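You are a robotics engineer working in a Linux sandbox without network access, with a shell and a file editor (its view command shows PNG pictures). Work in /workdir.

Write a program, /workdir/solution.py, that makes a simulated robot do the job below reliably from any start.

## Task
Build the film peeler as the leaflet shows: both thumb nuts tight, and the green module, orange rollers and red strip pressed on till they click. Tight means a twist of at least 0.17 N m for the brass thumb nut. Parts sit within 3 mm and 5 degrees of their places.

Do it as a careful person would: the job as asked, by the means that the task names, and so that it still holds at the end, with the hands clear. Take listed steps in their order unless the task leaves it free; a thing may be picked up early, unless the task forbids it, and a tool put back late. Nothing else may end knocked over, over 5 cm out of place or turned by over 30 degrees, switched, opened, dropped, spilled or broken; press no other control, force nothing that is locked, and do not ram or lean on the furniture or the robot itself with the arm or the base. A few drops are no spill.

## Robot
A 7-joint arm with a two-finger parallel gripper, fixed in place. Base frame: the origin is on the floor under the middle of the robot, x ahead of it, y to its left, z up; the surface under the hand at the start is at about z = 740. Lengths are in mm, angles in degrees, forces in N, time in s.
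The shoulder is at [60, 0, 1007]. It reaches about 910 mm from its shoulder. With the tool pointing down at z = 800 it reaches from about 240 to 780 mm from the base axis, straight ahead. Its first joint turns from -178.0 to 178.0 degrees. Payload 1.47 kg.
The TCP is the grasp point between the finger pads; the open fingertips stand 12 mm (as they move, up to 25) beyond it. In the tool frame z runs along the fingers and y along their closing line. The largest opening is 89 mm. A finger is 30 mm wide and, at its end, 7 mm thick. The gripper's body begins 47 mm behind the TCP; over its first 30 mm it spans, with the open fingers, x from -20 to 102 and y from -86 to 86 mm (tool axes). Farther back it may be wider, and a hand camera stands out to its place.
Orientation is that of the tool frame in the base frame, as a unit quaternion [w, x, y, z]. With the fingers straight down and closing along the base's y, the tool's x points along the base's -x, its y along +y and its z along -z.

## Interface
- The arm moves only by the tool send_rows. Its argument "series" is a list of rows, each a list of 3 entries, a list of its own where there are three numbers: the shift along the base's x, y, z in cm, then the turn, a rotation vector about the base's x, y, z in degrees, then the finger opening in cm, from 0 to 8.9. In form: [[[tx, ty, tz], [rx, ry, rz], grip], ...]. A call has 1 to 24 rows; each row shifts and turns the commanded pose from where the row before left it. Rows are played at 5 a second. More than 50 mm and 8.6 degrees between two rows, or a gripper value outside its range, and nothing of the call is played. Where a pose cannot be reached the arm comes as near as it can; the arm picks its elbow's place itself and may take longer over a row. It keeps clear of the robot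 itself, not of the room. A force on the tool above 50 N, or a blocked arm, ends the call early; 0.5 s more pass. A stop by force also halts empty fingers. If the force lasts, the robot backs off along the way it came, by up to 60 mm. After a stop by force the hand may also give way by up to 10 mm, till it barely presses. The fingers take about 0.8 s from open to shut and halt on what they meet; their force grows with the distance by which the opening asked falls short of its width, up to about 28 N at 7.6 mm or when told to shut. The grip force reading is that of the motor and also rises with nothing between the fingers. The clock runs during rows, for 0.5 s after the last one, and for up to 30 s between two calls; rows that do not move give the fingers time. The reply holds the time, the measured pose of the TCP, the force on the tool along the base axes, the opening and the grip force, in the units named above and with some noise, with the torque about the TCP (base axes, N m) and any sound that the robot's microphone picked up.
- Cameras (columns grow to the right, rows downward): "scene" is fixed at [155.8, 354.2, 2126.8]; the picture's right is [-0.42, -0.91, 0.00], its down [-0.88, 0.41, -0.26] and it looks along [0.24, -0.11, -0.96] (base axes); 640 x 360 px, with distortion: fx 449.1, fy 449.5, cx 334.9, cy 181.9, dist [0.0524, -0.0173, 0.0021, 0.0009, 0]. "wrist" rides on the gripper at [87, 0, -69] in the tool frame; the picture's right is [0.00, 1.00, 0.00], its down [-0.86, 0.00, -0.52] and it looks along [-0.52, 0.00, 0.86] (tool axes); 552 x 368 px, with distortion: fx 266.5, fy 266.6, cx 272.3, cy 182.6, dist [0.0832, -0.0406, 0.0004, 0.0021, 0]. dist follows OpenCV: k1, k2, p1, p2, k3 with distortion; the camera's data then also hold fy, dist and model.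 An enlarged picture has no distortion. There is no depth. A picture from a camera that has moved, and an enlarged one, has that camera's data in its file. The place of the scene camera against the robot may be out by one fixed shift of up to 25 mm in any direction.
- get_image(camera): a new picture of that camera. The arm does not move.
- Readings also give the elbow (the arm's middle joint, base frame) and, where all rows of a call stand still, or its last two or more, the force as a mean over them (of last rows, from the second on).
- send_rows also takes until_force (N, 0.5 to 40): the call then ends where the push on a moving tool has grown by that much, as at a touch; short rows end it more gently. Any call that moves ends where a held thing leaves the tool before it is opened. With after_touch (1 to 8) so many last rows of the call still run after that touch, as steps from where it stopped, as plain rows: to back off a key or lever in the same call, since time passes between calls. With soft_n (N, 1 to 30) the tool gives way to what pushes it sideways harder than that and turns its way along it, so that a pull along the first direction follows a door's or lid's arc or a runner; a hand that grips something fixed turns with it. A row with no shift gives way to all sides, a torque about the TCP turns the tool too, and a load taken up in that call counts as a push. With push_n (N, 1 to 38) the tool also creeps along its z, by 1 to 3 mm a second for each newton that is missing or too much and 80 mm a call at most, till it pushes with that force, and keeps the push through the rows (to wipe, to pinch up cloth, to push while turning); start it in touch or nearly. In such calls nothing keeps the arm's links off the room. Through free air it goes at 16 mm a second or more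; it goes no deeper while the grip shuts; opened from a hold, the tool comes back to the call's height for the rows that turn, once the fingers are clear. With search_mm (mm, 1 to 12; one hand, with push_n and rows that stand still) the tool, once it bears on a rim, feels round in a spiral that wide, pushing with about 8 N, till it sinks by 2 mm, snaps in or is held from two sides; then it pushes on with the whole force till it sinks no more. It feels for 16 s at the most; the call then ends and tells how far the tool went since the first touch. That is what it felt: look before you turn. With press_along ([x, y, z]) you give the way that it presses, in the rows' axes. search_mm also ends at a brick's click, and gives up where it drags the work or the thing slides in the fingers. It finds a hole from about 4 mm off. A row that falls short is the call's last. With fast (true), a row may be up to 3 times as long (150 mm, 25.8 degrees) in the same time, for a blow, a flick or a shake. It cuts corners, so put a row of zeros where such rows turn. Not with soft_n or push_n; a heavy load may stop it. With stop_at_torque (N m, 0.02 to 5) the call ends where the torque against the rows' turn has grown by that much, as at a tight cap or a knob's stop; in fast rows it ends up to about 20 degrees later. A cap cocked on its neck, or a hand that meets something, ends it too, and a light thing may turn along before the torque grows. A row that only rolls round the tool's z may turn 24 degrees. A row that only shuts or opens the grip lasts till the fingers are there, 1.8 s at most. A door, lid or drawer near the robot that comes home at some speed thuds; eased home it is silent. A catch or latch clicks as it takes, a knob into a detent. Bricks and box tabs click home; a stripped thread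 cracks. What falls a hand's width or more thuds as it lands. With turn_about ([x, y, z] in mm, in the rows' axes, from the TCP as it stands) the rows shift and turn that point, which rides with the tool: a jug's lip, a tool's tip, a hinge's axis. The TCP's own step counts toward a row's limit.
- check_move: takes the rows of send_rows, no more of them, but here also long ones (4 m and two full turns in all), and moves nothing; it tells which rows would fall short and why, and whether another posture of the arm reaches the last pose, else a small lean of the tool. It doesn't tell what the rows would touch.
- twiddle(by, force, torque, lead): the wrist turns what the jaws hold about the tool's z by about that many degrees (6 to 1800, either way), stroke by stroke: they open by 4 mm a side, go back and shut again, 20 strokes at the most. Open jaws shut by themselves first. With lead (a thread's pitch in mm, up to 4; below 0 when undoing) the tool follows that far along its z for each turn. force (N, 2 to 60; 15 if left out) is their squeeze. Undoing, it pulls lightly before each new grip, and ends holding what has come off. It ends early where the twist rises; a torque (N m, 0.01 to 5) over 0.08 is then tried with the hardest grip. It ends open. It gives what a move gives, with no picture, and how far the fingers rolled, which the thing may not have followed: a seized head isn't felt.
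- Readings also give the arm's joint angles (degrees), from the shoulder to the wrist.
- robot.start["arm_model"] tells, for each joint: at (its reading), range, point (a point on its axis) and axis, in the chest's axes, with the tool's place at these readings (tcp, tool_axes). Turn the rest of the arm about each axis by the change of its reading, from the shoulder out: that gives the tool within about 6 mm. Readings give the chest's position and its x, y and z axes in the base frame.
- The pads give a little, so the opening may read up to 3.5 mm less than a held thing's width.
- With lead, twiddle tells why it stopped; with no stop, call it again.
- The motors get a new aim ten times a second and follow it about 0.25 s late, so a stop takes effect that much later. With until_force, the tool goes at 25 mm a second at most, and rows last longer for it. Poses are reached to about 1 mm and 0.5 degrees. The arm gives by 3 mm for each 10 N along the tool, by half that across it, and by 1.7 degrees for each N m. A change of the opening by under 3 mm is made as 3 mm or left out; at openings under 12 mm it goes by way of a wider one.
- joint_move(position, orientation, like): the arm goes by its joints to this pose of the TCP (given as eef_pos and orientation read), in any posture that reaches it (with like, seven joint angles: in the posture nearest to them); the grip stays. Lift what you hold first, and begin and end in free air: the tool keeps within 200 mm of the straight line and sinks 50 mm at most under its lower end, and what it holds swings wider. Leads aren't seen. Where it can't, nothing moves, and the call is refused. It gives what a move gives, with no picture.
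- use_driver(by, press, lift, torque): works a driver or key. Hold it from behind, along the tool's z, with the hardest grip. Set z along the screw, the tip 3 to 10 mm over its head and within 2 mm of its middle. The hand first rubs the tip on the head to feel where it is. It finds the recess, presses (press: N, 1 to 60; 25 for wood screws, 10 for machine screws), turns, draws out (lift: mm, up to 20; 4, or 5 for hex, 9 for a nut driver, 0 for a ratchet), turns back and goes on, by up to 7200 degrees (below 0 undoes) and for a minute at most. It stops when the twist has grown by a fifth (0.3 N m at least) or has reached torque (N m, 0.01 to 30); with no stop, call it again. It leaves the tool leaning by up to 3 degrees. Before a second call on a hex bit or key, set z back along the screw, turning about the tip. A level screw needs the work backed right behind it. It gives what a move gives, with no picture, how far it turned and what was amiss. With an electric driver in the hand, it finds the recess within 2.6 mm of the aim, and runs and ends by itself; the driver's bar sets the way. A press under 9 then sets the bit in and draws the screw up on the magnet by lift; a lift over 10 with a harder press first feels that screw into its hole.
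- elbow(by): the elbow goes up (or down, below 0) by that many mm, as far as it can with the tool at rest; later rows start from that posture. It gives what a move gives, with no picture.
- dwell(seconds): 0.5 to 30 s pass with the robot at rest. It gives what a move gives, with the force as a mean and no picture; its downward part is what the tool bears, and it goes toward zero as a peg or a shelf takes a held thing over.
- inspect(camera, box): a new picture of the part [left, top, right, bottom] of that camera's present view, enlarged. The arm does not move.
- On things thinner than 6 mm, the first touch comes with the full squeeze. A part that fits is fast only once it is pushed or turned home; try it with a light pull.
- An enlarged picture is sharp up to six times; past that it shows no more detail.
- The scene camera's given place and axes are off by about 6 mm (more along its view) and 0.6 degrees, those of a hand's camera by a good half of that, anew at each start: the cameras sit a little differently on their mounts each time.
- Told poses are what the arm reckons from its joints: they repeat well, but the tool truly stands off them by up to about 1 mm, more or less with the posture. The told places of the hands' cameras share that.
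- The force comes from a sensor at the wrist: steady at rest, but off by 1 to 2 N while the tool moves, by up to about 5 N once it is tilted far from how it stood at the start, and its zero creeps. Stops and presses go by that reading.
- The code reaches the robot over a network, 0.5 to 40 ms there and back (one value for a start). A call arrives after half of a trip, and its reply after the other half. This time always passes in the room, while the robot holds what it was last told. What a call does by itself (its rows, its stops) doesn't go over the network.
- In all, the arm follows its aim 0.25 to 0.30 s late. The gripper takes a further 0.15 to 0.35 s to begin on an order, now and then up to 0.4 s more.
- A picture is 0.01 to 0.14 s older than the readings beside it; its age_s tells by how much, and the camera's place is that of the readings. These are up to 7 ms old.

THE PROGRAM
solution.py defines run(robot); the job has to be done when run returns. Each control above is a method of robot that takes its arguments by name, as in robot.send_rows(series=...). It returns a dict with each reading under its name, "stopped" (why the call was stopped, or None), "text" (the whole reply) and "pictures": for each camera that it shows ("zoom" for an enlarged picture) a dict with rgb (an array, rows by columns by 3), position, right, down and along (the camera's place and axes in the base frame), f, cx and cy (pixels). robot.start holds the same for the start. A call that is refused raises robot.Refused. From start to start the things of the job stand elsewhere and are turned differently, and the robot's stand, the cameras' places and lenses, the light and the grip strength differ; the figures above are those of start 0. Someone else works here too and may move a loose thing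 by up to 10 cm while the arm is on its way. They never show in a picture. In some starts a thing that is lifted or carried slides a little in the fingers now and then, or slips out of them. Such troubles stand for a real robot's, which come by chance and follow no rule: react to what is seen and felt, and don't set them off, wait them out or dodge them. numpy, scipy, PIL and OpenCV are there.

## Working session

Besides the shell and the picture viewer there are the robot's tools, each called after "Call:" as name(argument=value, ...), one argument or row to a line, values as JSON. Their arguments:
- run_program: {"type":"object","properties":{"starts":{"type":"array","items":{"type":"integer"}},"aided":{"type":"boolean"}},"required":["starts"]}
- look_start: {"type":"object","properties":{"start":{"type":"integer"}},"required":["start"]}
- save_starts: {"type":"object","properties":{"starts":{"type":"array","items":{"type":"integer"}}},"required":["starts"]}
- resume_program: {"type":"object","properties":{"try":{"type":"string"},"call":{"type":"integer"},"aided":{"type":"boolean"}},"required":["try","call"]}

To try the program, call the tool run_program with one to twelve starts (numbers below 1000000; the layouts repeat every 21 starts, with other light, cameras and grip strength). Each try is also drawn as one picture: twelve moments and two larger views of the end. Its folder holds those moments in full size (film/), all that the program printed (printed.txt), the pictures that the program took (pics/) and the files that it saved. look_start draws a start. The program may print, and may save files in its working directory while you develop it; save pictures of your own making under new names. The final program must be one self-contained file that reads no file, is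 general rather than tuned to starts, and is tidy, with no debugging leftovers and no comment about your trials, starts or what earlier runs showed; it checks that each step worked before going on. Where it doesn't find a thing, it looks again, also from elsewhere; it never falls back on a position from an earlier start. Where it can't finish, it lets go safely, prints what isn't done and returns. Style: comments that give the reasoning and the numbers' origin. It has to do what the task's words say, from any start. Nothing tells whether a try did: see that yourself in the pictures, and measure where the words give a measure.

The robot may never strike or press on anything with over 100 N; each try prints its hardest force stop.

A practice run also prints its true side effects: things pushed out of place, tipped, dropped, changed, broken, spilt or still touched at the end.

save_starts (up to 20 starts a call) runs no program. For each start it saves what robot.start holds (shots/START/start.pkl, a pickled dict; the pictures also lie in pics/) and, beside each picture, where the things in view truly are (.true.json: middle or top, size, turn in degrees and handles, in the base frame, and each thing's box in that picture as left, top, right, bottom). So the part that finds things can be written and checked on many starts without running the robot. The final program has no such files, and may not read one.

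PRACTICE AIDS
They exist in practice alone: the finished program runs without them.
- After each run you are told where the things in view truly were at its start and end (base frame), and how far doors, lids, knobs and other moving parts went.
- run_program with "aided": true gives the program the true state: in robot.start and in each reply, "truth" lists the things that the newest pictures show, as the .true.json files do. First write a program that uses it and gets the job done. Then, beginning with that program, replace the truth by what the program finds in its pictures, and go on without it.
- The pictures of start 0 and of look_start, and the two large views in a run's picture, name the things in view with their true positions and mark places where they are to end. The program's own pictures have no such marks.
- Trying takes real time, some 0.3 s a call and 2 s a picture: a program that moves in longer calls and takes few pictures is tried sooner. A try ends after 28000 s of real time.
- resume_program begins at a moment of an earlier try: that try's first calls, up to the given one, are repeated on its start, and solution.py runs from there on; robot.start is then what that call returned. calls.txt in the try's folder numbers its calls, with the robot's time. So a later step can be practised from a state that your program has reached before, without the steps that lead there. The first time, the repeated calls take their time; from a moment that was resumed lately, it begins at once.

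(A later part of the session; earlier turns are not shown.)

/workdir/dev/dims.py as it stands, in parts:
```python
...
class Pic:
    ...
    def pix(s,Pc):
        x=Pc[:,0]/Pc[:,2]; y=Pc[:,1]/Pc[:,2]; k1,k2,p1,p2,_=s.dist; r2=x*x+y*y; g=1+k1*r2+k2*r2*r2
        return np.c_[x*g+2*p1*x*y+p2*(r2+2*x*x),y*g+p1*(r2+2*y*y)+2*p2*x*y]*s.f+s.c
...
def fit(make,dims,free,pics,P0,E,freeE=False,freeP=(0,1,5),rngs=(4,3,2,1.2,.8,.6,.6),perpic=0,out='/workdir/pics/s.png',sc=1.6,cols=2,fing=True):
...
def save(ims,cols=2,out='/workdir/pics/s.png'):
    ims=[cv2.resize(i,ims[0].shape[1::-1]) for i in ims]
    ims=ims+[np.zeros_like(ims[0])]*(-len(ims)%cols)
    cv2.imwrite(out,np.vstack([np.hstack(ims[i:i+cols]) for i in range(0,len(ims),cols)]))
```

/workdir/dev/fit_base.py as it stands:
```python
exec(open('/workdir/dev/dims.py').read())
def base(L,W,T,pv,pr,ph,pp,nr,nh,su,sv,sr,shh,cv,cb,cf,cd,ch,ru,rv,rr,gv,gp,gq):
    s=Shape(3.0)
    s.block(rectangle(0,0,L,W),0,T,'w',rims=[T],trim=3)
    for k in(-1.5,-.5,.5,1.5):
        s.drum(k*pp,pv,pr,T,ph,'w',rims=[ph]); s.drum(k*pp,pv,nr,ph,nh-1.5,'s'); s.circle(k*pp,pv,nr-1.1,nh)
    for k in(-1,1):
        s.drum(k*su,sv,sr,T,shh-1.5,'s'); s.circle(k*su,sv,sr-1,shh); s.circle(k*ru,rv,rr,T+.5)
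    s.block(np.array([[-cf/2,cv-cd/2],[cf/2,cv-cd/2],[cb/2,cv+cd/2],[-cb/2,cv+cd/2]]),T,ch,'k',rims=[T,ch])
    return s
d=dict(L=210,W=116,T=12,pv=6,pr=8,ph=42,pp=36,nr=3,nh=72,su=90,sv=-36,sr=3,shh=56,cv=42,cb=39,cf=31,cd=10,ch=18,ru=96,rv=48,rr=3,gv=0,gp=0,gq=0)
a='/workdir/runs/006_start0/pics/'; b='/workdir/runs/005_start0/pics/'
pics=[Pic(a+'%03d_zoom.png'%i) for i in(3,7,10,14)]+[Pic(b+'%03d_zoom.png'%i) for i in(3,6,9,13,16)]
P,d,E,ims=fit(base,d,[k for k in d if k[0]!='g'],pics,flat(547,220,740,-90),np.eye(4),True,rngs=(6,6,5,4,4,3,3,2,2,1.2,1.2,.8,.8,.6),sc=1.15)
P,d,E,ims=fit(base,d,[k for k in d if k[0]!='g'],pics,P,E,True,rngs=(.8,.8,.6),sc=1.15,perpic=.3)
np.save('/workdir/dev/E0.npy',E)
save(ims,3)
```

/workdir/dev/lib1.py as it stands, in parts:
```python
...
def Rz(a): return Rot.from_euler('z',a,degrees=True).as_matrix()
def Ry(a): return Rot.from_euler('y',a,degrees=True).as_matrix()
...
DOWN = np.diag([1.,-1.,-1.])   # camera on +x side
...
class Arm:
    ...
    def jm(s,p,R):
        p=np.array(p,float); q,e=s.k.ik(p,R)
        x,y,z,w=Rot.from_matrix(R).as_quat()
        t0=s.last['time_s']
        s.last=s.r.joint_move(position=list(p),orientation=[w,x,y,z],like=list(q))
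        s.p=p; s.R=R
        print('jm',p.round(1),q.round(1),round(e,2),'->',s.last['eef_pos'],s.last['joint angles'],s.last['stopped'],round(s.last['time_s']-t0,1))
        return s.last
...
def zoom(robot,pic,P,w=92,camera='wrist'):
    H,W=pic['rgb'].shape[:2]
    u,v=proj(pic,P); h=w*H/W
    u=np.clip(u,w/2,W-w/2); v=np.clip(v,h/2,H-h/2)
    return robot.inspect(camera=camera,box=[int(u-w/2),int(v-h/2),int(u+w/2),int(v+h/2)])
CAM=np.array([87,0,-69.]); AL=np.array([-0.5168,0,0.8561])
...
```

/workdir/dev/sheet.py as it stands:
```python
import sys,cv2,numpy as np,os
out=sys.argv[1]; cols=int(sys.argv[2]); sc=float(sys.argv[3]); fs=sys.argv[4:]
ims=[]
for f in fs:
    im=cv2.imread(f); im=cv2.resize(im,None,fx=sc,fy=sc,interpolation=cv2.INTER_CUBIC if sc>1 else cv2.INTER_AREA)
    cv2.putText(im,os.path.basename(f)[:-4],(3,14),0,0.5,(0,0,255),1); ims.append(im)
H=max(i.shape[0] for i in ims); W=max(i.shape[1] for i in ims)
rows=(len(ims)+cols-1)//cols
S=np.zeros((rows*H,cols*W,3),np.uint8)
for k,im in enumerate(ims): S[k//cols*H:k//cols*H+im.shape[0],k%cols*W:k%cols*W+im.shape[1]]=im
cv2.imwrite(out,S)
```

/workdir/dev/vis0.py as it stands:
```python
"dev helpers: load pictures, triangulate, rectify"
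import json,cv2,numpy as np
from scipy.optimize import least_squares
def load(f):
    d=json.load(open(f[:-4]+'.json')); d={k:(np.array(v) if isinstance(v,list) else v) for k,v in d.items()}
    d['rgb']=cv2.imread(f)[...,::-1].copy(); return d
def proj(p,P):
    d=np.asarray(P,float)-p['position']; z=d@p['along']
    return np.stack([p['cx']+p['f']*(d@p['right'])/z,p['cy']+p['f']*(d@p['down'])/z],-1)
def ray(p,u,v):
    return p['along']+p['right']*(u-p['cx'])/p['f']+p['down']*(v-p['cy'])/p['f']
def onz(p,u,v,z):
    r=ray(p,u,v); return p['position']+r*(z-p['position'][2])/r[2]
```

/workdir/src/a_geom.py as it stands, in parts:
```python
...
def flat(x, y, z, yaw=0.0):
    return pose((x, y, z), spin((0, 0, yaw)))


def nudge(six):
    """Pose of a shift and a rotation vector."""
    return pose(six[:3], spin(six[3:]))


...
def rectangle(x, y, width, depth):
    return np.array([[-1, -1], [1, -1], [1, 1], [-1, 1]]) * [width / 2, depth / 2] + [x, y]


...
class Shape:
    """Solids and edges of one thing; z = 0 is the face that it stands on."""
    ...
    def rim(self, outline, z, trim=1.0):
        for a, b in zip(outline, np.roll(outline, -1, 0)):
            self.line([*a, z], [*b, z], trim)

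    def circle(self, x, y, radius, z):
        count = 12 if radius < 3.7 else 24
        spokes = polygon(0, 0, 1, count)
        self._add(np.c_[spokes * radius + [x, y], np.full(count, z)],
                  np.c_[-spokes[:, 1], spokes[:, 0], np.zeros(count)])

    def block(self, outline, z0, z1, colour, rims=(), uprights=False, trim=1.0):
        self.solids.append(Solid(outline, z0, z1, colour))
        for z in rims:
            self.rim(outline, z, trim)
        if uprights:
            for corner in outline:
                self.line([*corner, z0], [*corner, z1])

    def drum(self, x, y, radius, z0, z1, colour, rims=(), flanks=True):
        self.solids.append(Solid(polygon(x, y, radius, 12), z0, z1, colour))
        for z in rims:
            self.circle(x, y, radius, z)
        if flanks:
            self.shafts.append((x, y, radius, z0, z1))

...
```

View /workdir/pics/s.png

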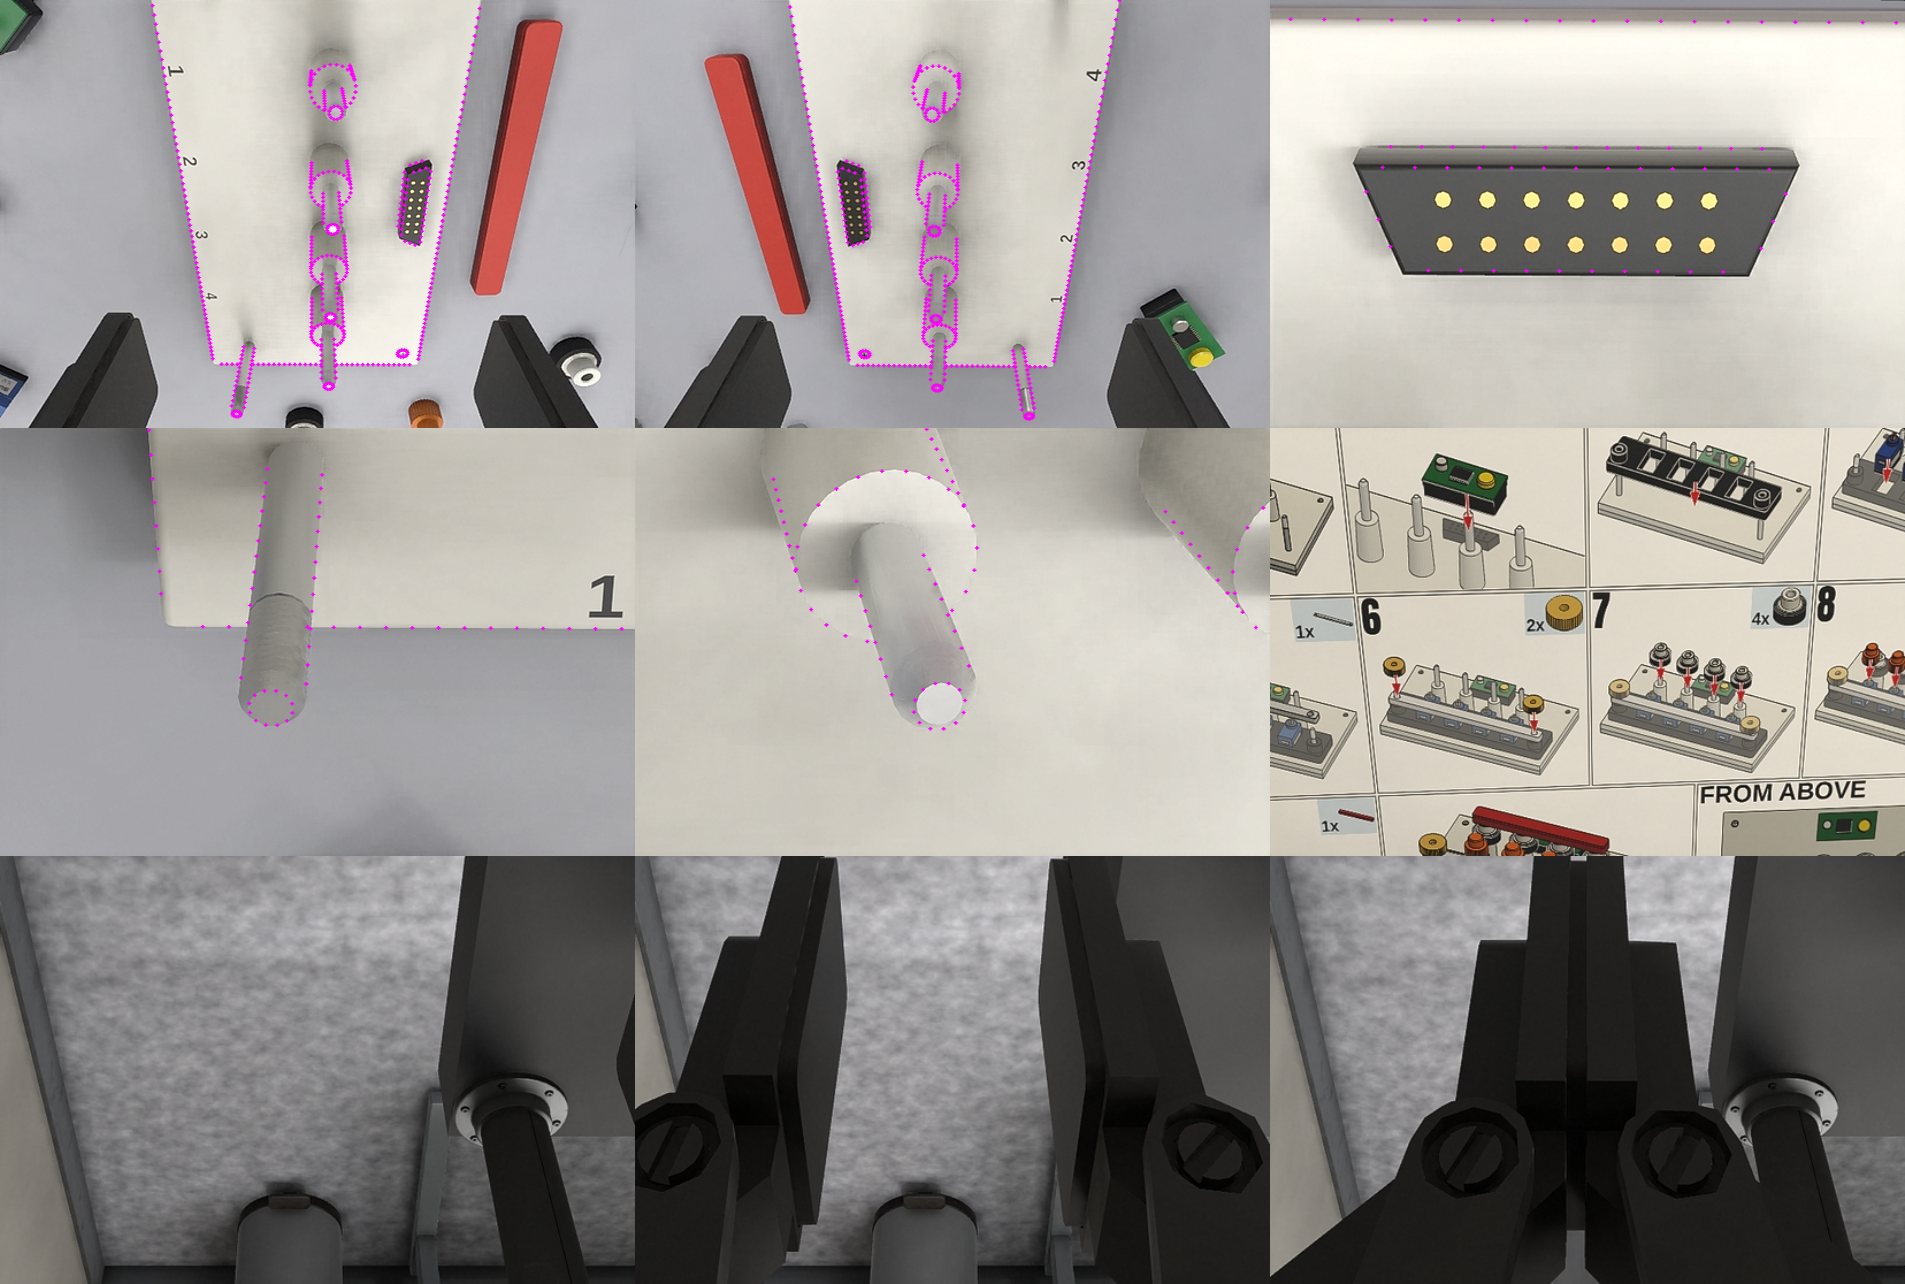

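```bash
cd /workdir && python3 - <<'EOF'
import json
S=set()
for s in range(20):
    for t in json.load(open(f'shots/{s}/pics/000_scene.true.json'))['things']: S.add((t['name'],tuple(t['size']),t['tilt']))
print(S)
EOF
cat > dev/fit_parts.py <<'EOF'
exec(open('/workdir/dev/dims.py').read())
E=np.load('/workdir/dev/E0.npy')
a='/workdir/runs/006_start0/pics/%03d_zoom.png'; b='/workdir/runs/005_start0/pics/%03d_zoom.png'
ims=[]
def go(name,make,d,free,pics,P,**k):
    print(name); 
    P,d,_,im=fit(make,d,free,[Pic(p) for p in pics],P,E,rngs=k.pop('rngs',(3.6,2,2,1.5,1,1,.7,.5,.5)),sc=.9,perpic=1,**k); ims.extend(im)
def frame(L,W,T,pw,pd,pv,pp,bv,br,bh,hr,bu):
    s=Shape(2.5); s.rim(rectangle(0,0,L,W),T,4); s.rim(rectangle(0,0,L,W),0,4)
    s.block(rectangle(0,(pv+pd/2+W/2)/2,L,W/2-pv-pd/2),0,T,'k'); s.block(rectangle(0,(pv-pd/2-W/2)/2,L,W/2+pv-pd/2),0,T,'k')
    xs=[-L/2]+[k*pp+e*pw/2 for k in(-1.5,-.5,.5,1.5) for e in(-1,1)]+[L/2]
    for x0,x1 in zip(xs[::2],xs[1::2]): s.block(rectangle((x0+x1)/2,0,x1-x0,W),0,T,'k')
    for k in(-1.5,-.5,.5,1.5):
        s.rim(rectangle(k*pp,pv,pw,pd),T,2); s.rim(rectangle(k*pp,pv,pw,pd),0,2)
    for k in(-1,1): s.drum(k*bu,bv,br,T,bh,'k',rims=[bh]); s.circle(k*bu,bv,hr,bh)
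    return s
d=dict(L=202,W=44,T=12,pw=19,pd=33,pv=-1.5,pp=36.67,bv=-11,br=9,bh=24,hr=3.6,bu=90)
go('frame',frame,d,[k for k in d],[b%26,b%30,a%17],flat(422,535,740,-129))
def bar(L,W,T,hu,hr):
    s=Shape(2.5); s.block(rectangle(0,0,L,W),0,T,'s',rims=[0,T],trim=3)
    for k in(-1,1): s.circle(k*hu,0,hr,T)
    return s
d=dict(L=198,W=14,T=8,hu=90,hr=3.6); go('bar',bar,d,['L','W','hu','hr'],[a%20],flat(629,497,740,-74))
def nut(r,h,hr):
    s=Shape(); s.drum(0,0,r,0,h,'y',rims=[0,h]); s.circle(0,0,hr,h); return s
d=dict(r=12.2,h=14,hr=3); go('nut',nut,d,['r','hr'],[a%27],flat(685,345,740),freeP=(0,1))
def strip(L,W):
    s=Shape(2.5); s.block(rectangle(0,0,L,W),0,10,'s',rims=[0,10],trim=3); return s
go('strip',strip,dict(L=132,W=14),['L','W'],[a%30],flat(636,227,740,-88))
def pinch(r,h,r2,h2,r3,H,hr):
    s=Shape(); s.drum(0,0,r,1,h,'k',rims=[1,h]); s.circle(0,0,r2,h2); s.drum(0,0,r3,h2,H,'w',rims=[H]); s.circle(0,0,hr,21); return s
d=dict(r=13,h=11,r2=10,h2=12,r3=7.5,H=20.5,hr=3.3); go('pinch',pinch,d,list(d),[a%33,a%37],flat(539,45,740),freeP=(0,1))
def drive(r,h,r3,H,r4):
    s=Shape(); s.drum(0,0,r,0,h,'k',rims=[0,h]); s.drum(0,0,r3,h,H,'w',rims=[H]); return s
d=dict(r=10.2,h=12,r3=7,H=20,r4=6); go('drive',drive,d,list(d)[:-1],[a%40,a%44],flat(495,-87,740),freeP=(0,1))
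def servo(W,L,H,sv,r,h,r2,h2,kb):
    s=Shape(); s.block(rectangle(0,0,W,L),0,H,'b',rims=[0,kb,H],uprights=True); s.drum(0,sv,r,H,h,'b',rims=[h]); s.drum(0,sv,r2,h,h2,'b',rims=[h2]); return s
d=dict(W=18,L=32,H=24,sv=8,r=6.5,h=27,r2=2.9,h2=34,kb=4); go('servo',servo,d,list(d),[a%48,a%51],flat(346,89,740,51))
def module(L,W,H,bl,bw,yu,yr,yh,wu,wr,wh,cu,cl,cw,ch):
    s=Shape(); s.block(rectangle(0,0,bl,bw),0,H-1.5,'k',rims=[0],uprights=True); s.block(rectangle(0,0,L,W),H-1.5,H,'g',rims=[H])
    s.drum(yu,0,yr,H,yh,'y',rims=[yh]); s.drum(wu,0,wr,H,wh,'w',rims=[wh]); s.block(rectangle(cu,0,cl,cw),H,ch,'k',rims=[ch]); return s
d=dict(L=48,W=23,H=13,bl=47,bw=22,yu=14,yr=5.7,yh=16,wu=-14,wr=3.8,wh=18,cu=-1,cl=12,cw=10,ch=14.5); go('module',module,d,list(d),[b%20,b%23,a%55,a%58],flat(416,305,740,131))
save(ims,4)
EOF
time python3 dev/fit_parts.py
```

```text
{('blue servo', (18.0, 32.0, 34.0), 0), ('black pinch roller', (26.0, 26.0, 21.0), 0), ('brass thumb nut', (25.0, 25.0, 14.0), 0), ('clamp bar', (198.0, 14.0, 8.0), 0), ('servo frame', (202.0, 44.0, 24.0), 0), ('orange drive roller', (21.0, 21.0, 21.0), 0)}
frame
rms 0.05 P [421.94 535.18 740.  ] -129.21 lean 0.0 {'L': 200.14, 'W': 43.52, 'T': 11.22, 'pw': 19.03, 'pd': 33.36, 'pv': 0.09, 'pp': 36.45, 'bv': -9.9, 'br': 8.91, 'bh': 22.41, 'hr': 3.72, 'bu': 89.24}
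[[0.29, 0.09, 0.14], [0.18, -0.29, 0.1], [-0.47, 0.19, 0.16]]
bar
rms 0.105 P [629.48 497.02 740.  ] -74.21 lean 0.0 {'L': 195.26, 'W': 13.08, 'hu': 89.13, 'hr': 3.83}
[[0.0, -0.0, 0.01]]
nut
rms 0.101 P [685.43 344.6  740.  ] 0.0 lean 0.0 {'r': 12.01, 'hr': 3.17}
[[-0.0, -0.0, 0.0]]
strip
rms 0.213 P [635.99 227.35 740.  ] -87.95 lean 0.0 {'L': 130.34, 'W': 13.76}
[[0.0, -0.0, 0.01]]
pinch
rms 0.033 P [539.31  45.38 740.  ] 0.0 lean 0.0 {'r': 13.45, 'h': 0.22, 'r2': 9.93, 'h2': 10.86, 'r3': 9.93, 'H': 10.86, 'hr': 3.29}
[[0.33, 0.14, 0.04], [-0.33, -0.14, 0.41]]
drive
rms 0.084 P [494.82 -87.12 740.  ] 0.0 lean 0.0 {'r': 10.35, 'h': 11.37, 'r3': 5.95, 'H': 20.24}
[[0.21, 0.09, 0.04], [-0.21, -0.09, 0.22]]
servo
rms 0.027 P [346.72  89.64 740.  ] 50.55 lean 0.0 {'W': 17.66, 'L': 31.53, 'H': 23.09, 'sv': 7.96, 'r': 7.02, 'h': 26.58, 'r2': 2.86, 'h2': 33.05, 'kb': 5.68}
[[-0.02, -0.25, 0.22], [0.02, 0.25, 0.21]]
module
rms 0.028 P [415.95 306.34 740.  ] 131.03 lean 0.0 {'L': 49.38, 'W': 23.7, 'H': 13.17, 'bl': 49.3, 'bw': 21.59, 'yu': 14.85, 'yr': 5.95, 'yh': 17.26, 'wu': -15.71, 'wr': 2.88, 'wh': 18.76, 'cu': -2.48, 'cl': 12.92, 'cw': 9.94, 'ch': 14.96}
[[0.01, 0.16, -0.11], [0.2, -0.22, 0.43], [-0.62, 0.03, 0.5], [0.41, 0.03, 0.41]]
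real	0m5.034s
user	0m5.110s
sys	0m0.080s
```

View /workdir/pics/s.png

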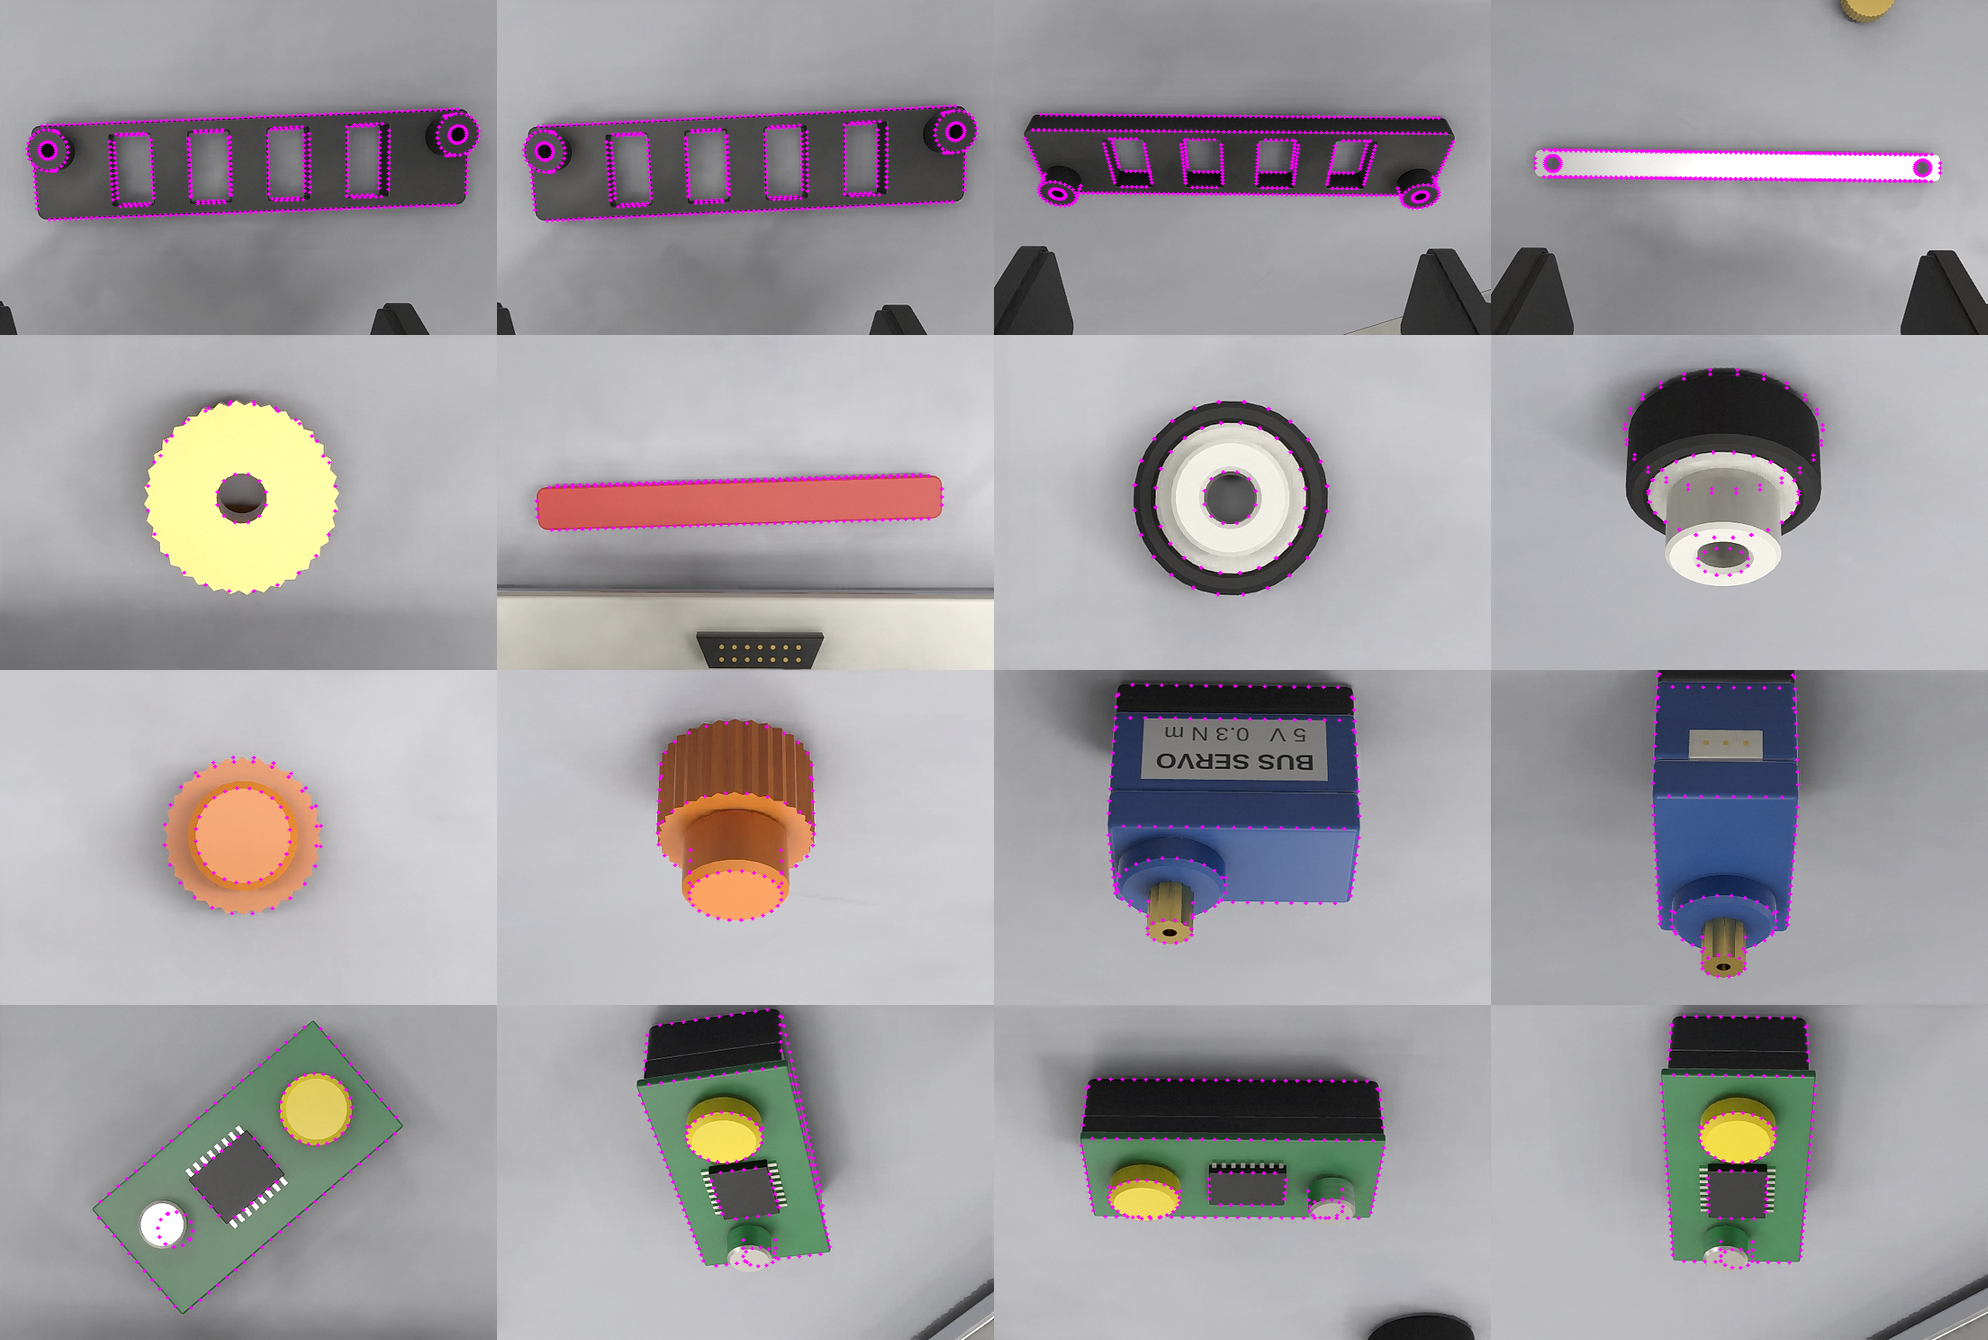

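```bash
cd /workdir && cat > dev/fit_base3.py <<'EOF'
exec(open('/workdir/dev/fit_base.py').read().split("pics=")[0])
import glob
d.update({'L': 211.5, 'W': 117.5, 'T': 13.8, 'pv': 5.57, 'pr': 7.53, 'ph': 42.8, 'pp': 36.7, 'nr': 2.91, 'nh': 71.6, 'su': 90, 'sv': -37, 'sr': 2.95, 'shh': 58.6, 'cv': 43, 'cb': 39.3, 'cf': 32.02, 'cd': 9.19, 'ch': 21.7, 'ru': 96.2, 'rv': 49.1, 'rr': 2.87})
fs=[a+'%03d_zoom.png'%i for i in(3,7,10,14)]+[b+'%03d_zoom.png'%i for i in(3,6,9,13,16)]+sorted(glob.glob('/workdir/runs/007_start0/pics/*zoom.png'))[:10]
for k in (0.995,1,1.005,1.01):
    pics=[Pic(f) for f in fs]
    for p in pics: p.f=p.f*k
    print(k)
    P,dd,E,ims=fit(base,d,[k for k in d if k[0]!='g' and k not in('su','T')],pics,flat(546.8,220.5,740,-90),np.load('/workdir/dev/E0.npy'),True,freeP=(0,1,2,5),rngs=(1.5,1.2,.8,.6,.6),sc=1.15)
# raw against zoom
for fz in fs[9:16]:
    z=Pic(fz); fw=sorted(g for g in glob.glob(fz[:-12]+'*wrist.png') if g<fz)[-1]; w=Pic(fw)
    H,W=z.rgb.shape[:2]; u,v=np.meshgrid(np.arange(W),np.arange(H)); r=np.c_[(u.ravel()-z.c[0])/z.f[0],(v.ravel()-z.c[1])/z.f[1],np.ones(u.size)]
    m=w.pix(r@z.told[:3,:3].T@w.told[:3,:3]).reshape(H,W,2).astype(np.float32)
    A=cv2.remap(w.rgb[...,1].astype(np.float32),m[...,0],m[...,1],cv2.INTER_CUBIC); B=cv2.GaussianBlur(z.rgb[...,1].astype(np.float32),(0,0),1)
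    _,M=cv2.findTransformECC(A,B,np.eye(2,3,dtype=np.float32),cv2.MOTION_AFFINE)
    print(round(z.f[0]/w.f[0],2),(M@[W/2,H/2,1]-[W/2,H/2]).round(2),M[0,0].round(4),M[1,1].round(4))
EOF
time python3 dev/fit_base3.py
```

```text
0.995
rms 0.119 P [546.82 220.51 739.95] -89.99 lean 0.0 {'L': 211.58, 'W': 117.49, 'pv': 5.54, 'pr': 7.57, 'ph': 42.86, 'pp': 36.67, 'nr': 2.89, 'nh': 71.56, 'sv': -36.85, 'sr': 2.96, 'shh': 58.62, 'cv': 43.07, 'cb': 39.31, 'cf': 31.98, 'cd': 9.21, 'ch': 21.8, 'ru': 96.19, 'rv': 49.12, 'rr': 2.91}
E [ 0.18  0.68 -1.34] [-0.115  0.43  -0.467]
1
rms 0.117 P [546.82 220.5  739.9 ] -89.98 lean 0.0 {'L': 211.45, 'W': 117.43, 'pv': 5.53, 'pr': 7.57, 'ph': 42.87, 'pp': 36.67, 'nr': 2.89, 'nh': 71.61, 'sv': -36.86, 'sr': 2.95, 'shh': 58.56, 'cv': 43.04, 'cb': 39.38, 'cf': 31.87, 'cd': 9.22, 'ch': 21.95, 'ru': 96.15, 'rv': 49.11, 'rr': 2.9}
E [ 0.18  0.57 -2.36] [-0.14   0.428 -0.48 ]
1.005
rms 0.126 P [546.82 220.5  739.8 ] -89.98 lean 0.0 {'L': 211.5, 'W': 117.49, 'pv': 5.52, 'pr': 7.57, 'ph': 42.95, 'pp': 36.69, 'nr': 2.89, 'nh': 71.73, 'sv': -36.89, 'sr': 2.96, 'shh': 58.69, 'cv': 43.08, 'cb': 39.4, 'cf': 31.96, 'cd': 9.21, 'ch': 22.08, 'ru': 96.15, 'rv': 49.17, 'rr': 2.83}
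E [ 0.15  0.55 -3.58] [-0.145  0.437 -0.476]
1.01
rms 0.141 P [546.81 220.5  739.7 ] -90.0 lean 0.0 {'L': 211.59, 'W': 117.55, 'pv': 5.53, 'pr': 7.58, 'ph': 43.04, 'pp': 36.7, 'nr': 2.89, 'nh': 71.86, 'sv': -36.91, 'sr': 2.95, 'shh': 58.85, 'cv': 43.15, 'cb': 39.46, 'cf': 32.06, 'cd': 9.24, 'ch': 22.09, 'ru': 96.2, 'rv': 49.15, 'rr': 2.81}
E [ 0.08  0.53 -4.76] [-0.148  0.452 -0.455]
2.24 [0.42 0.27] 0.9991 0.9986
2.25 [0.43 0.09] 0.9998 0.9998
2.25 [0.41 0.1 ] 0.9995 0.9995
1.88 [0.33 0.18] 0.9996 0.9991
1.42 [ 0.25 -0.04] 1.0 0.9997
1.42 [0.16 0.  ] 0.9995 0.9987
1.42 [0.11 0.04] 0.9999 0.9993
real	0m24.216s
user	0m29.666s
sys	0m0.262s
```

```bash
cd /workdir && python3 - <<'EOF'
s=open('dev/fit_parts.py').read()
s=s.replace("E=np.load('/workdir/dev/E0.npy')","E=nudge(np.array([.18,.57,-2.36,-.14,.428,-.48]))")
s=s.replace("go('frame',frame,d,[k for k in d],[b%26,b%30,a%17],flat(422,535,740,-129))","go('frame',frame,d,[k for k in d if k!='bu'],[b%26,b%30,a%17],flat(422,535,740,-129),freeP=(0,1,2,5))")
s=s.replace("['L','W','hu','hr'],[a%20],flat(629,497,740,-74)","['L','W','hr'],[a%20],flat(629,497,740,-74),freeP=(0,1,2,5)")
s=s.replace("go('pinch',pinch,d,list(d),[a%33,a%37],flat(539,45,740),freeP=(0,1))","d['H']=20;d['r3']=7.2;go('pinch',pinch,d,list(d),[a%33,a%37],flat(539.3,45.4,739.5),freeP=(0,1,2),rngs=(.8,.8,.6,.6,.5))")
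s=s.replace("flat(495,-87,740),freeP=(0,1))","flat(494.8,-87.1,739.5),freeP=(0,1,2),rngs=(.8,.8,.6,.6,.5))")
s=s.replace("flat(346,89,740,51))","flat(346,89,740,51),freeP=(0,1,2,5))")
s=s.replace("d=dict(L=48,W=23,H=13,bl=47,bw=22,yu=14,yr=5.7,yh=16,wu=-14,wr=3.8,wh=18,cu=-1,cl=12,cw=10,ch=14.5)","d=dict(L=49.5,W=23.7,H=13.5,bl=49.3,bw=21.6,yu=15,yr=6,yh=17.3,wu=-17,wr=3.8,wh=18.5,cu=-2.5,cl=13,cw=10,ch=15)")
s=s.replace("flat(416,305,740,131))","flat(416,306.3,739.7,131),freeP=(0,1,2,5),rngs=(1,1,1,.7,.5,.5))")
open('dev/fit_parts2.py','w').write(s)
EOF
python3 dev/fit_parts2.py
```

```text
frame
rms 0.053 P [421.76 535.46 738.75] -129.15 lean 0.0 {'L': 201.82, 'W': 43.88, 'T': 11.34, 'pw': 19.19, 'pd': 33.71, 'pv': 0.11, 'pp': 36.76, 'bv': -9.95, 'br': 8.97, 'bh': 22.64, 'hr': 3.75}
[[0.02, 0.27, 0.09], [-0.09, -0.11, 0.05], [0.07, -0.17, -0.15]]
bar
rms 0.104 P [629.39 497.02 738.48] -74.16 lean 0.0 {'L': 197.18, 'W': 13.21, 'hr': 3.86}
[[-0.0, -0.0, 0.0]]
nut
rms 0.143 P [685.27 344.65 740.  ] 0.0 lean 0.0 {'r': 12.1, 'hr': 3.18}
[[-0.0, 0.0, 0.0]]
strip
rms 0.21 P [635.9  227.38 740.  ] -87.9 lean 0.0 {'L': 130.72, 'W': 13.81}
[[0.0, -0.0, 0.01]]
pinch
rms 0.028 P [538.88  45.44 738.12] 0.0 lean 0.0 {'r': 12.96, 'h': 11.24, 'r2': 10.0, 'h2': 11.95, 'r3': 7.5, 'H': 21.0, 'hr': 3.32}
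[[0.05, 0.16, 0.09], [-0.05, -0.16, -0.09]]
drive
rms 0.047 P [494.43 -87.06 738.95] 0.0 lean 0.0 {'r': 10.26, 'h': 11.9, 'r3': 6.98, 'H': 19.89}
[[0.01, 0.08, 0.03], [-0.01, -0.08, -0.03]]
servo
rms 0.023 P [346.47  89.63 739.51] 50.64 lean 0.0 {'W': 17.74, 'L': 31.69, 'H': 23.33, 'sv': 8.01, 'r': 7.05, 'h': 26.82, 'r2': 2.84, 'h2': 33.34, 'kb': 5.77}
[[0.02, 0.0, 0.01], [-0.02, -0.0, -0.01]]
module
rms 0.026 P [416.04 305.93 739.04] 131.1 lean 0.0 {'L': 49.71, 'W': 23.87, 'H': 13.41, 'bl': 49.47, 'bw': 21.61, 'yu': 14.95, 'yr': 5.99, 'yh': 17.53, 'wu': -16.76, 'wr': 3.92, 'wh': 19.56, 'cu': -2.49, 'cl': 13.0, 'cw': 10.01, 'ch': 15.2}
[[-0.04, -0.19, -0.12], [-0.01, 0.01, 0.09], [-0.04, 0.0, -0.01], [0.09, 0.17, 0.04]]
```

```bash
cd /workdir
cat dev/lib1.py > solution.py; cat >> solution.py <<'EOF'
def run(robot):
    import builtins,pickle
    a=Arm(robot); seen={}; log=[]
    pr=builtins.print
    def shot():
        r=robot.get_image(camera='wrist')
        for t in r['truth']: seen[(t['name'],tuple(t['centre']))]=t
        return r['pictures']['wrist']
    views=[(az,620,31) for az in(-42,-14,14,42)]+[(45,560,5),(0,560,5),(-45,560,5)]
    for az,r,t in views:
        R=Rz(az)@Ry(-t)@DOWN; c=np.array([60+r*np.cos(np.radians(az)),r*np.sin(np.radians(az)),1140])
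        builtins.print=lambda *a,**k:None
        try: a.jm(c-R@CAM,R)
        except robot.Refused as e: pr('refused',az,e)
        builtins.print=pr
        shot()
    json.dump(list(seen.values()),open('truth.json','w'))
    print([(t['name'],t['centre'],t['size'],t['yaw']) for t in seen.values() if t['name'].split()[-1] not in('servo','roller','nut','bar','frame','strip','module')])
EOF
```

```text
(no output)
```

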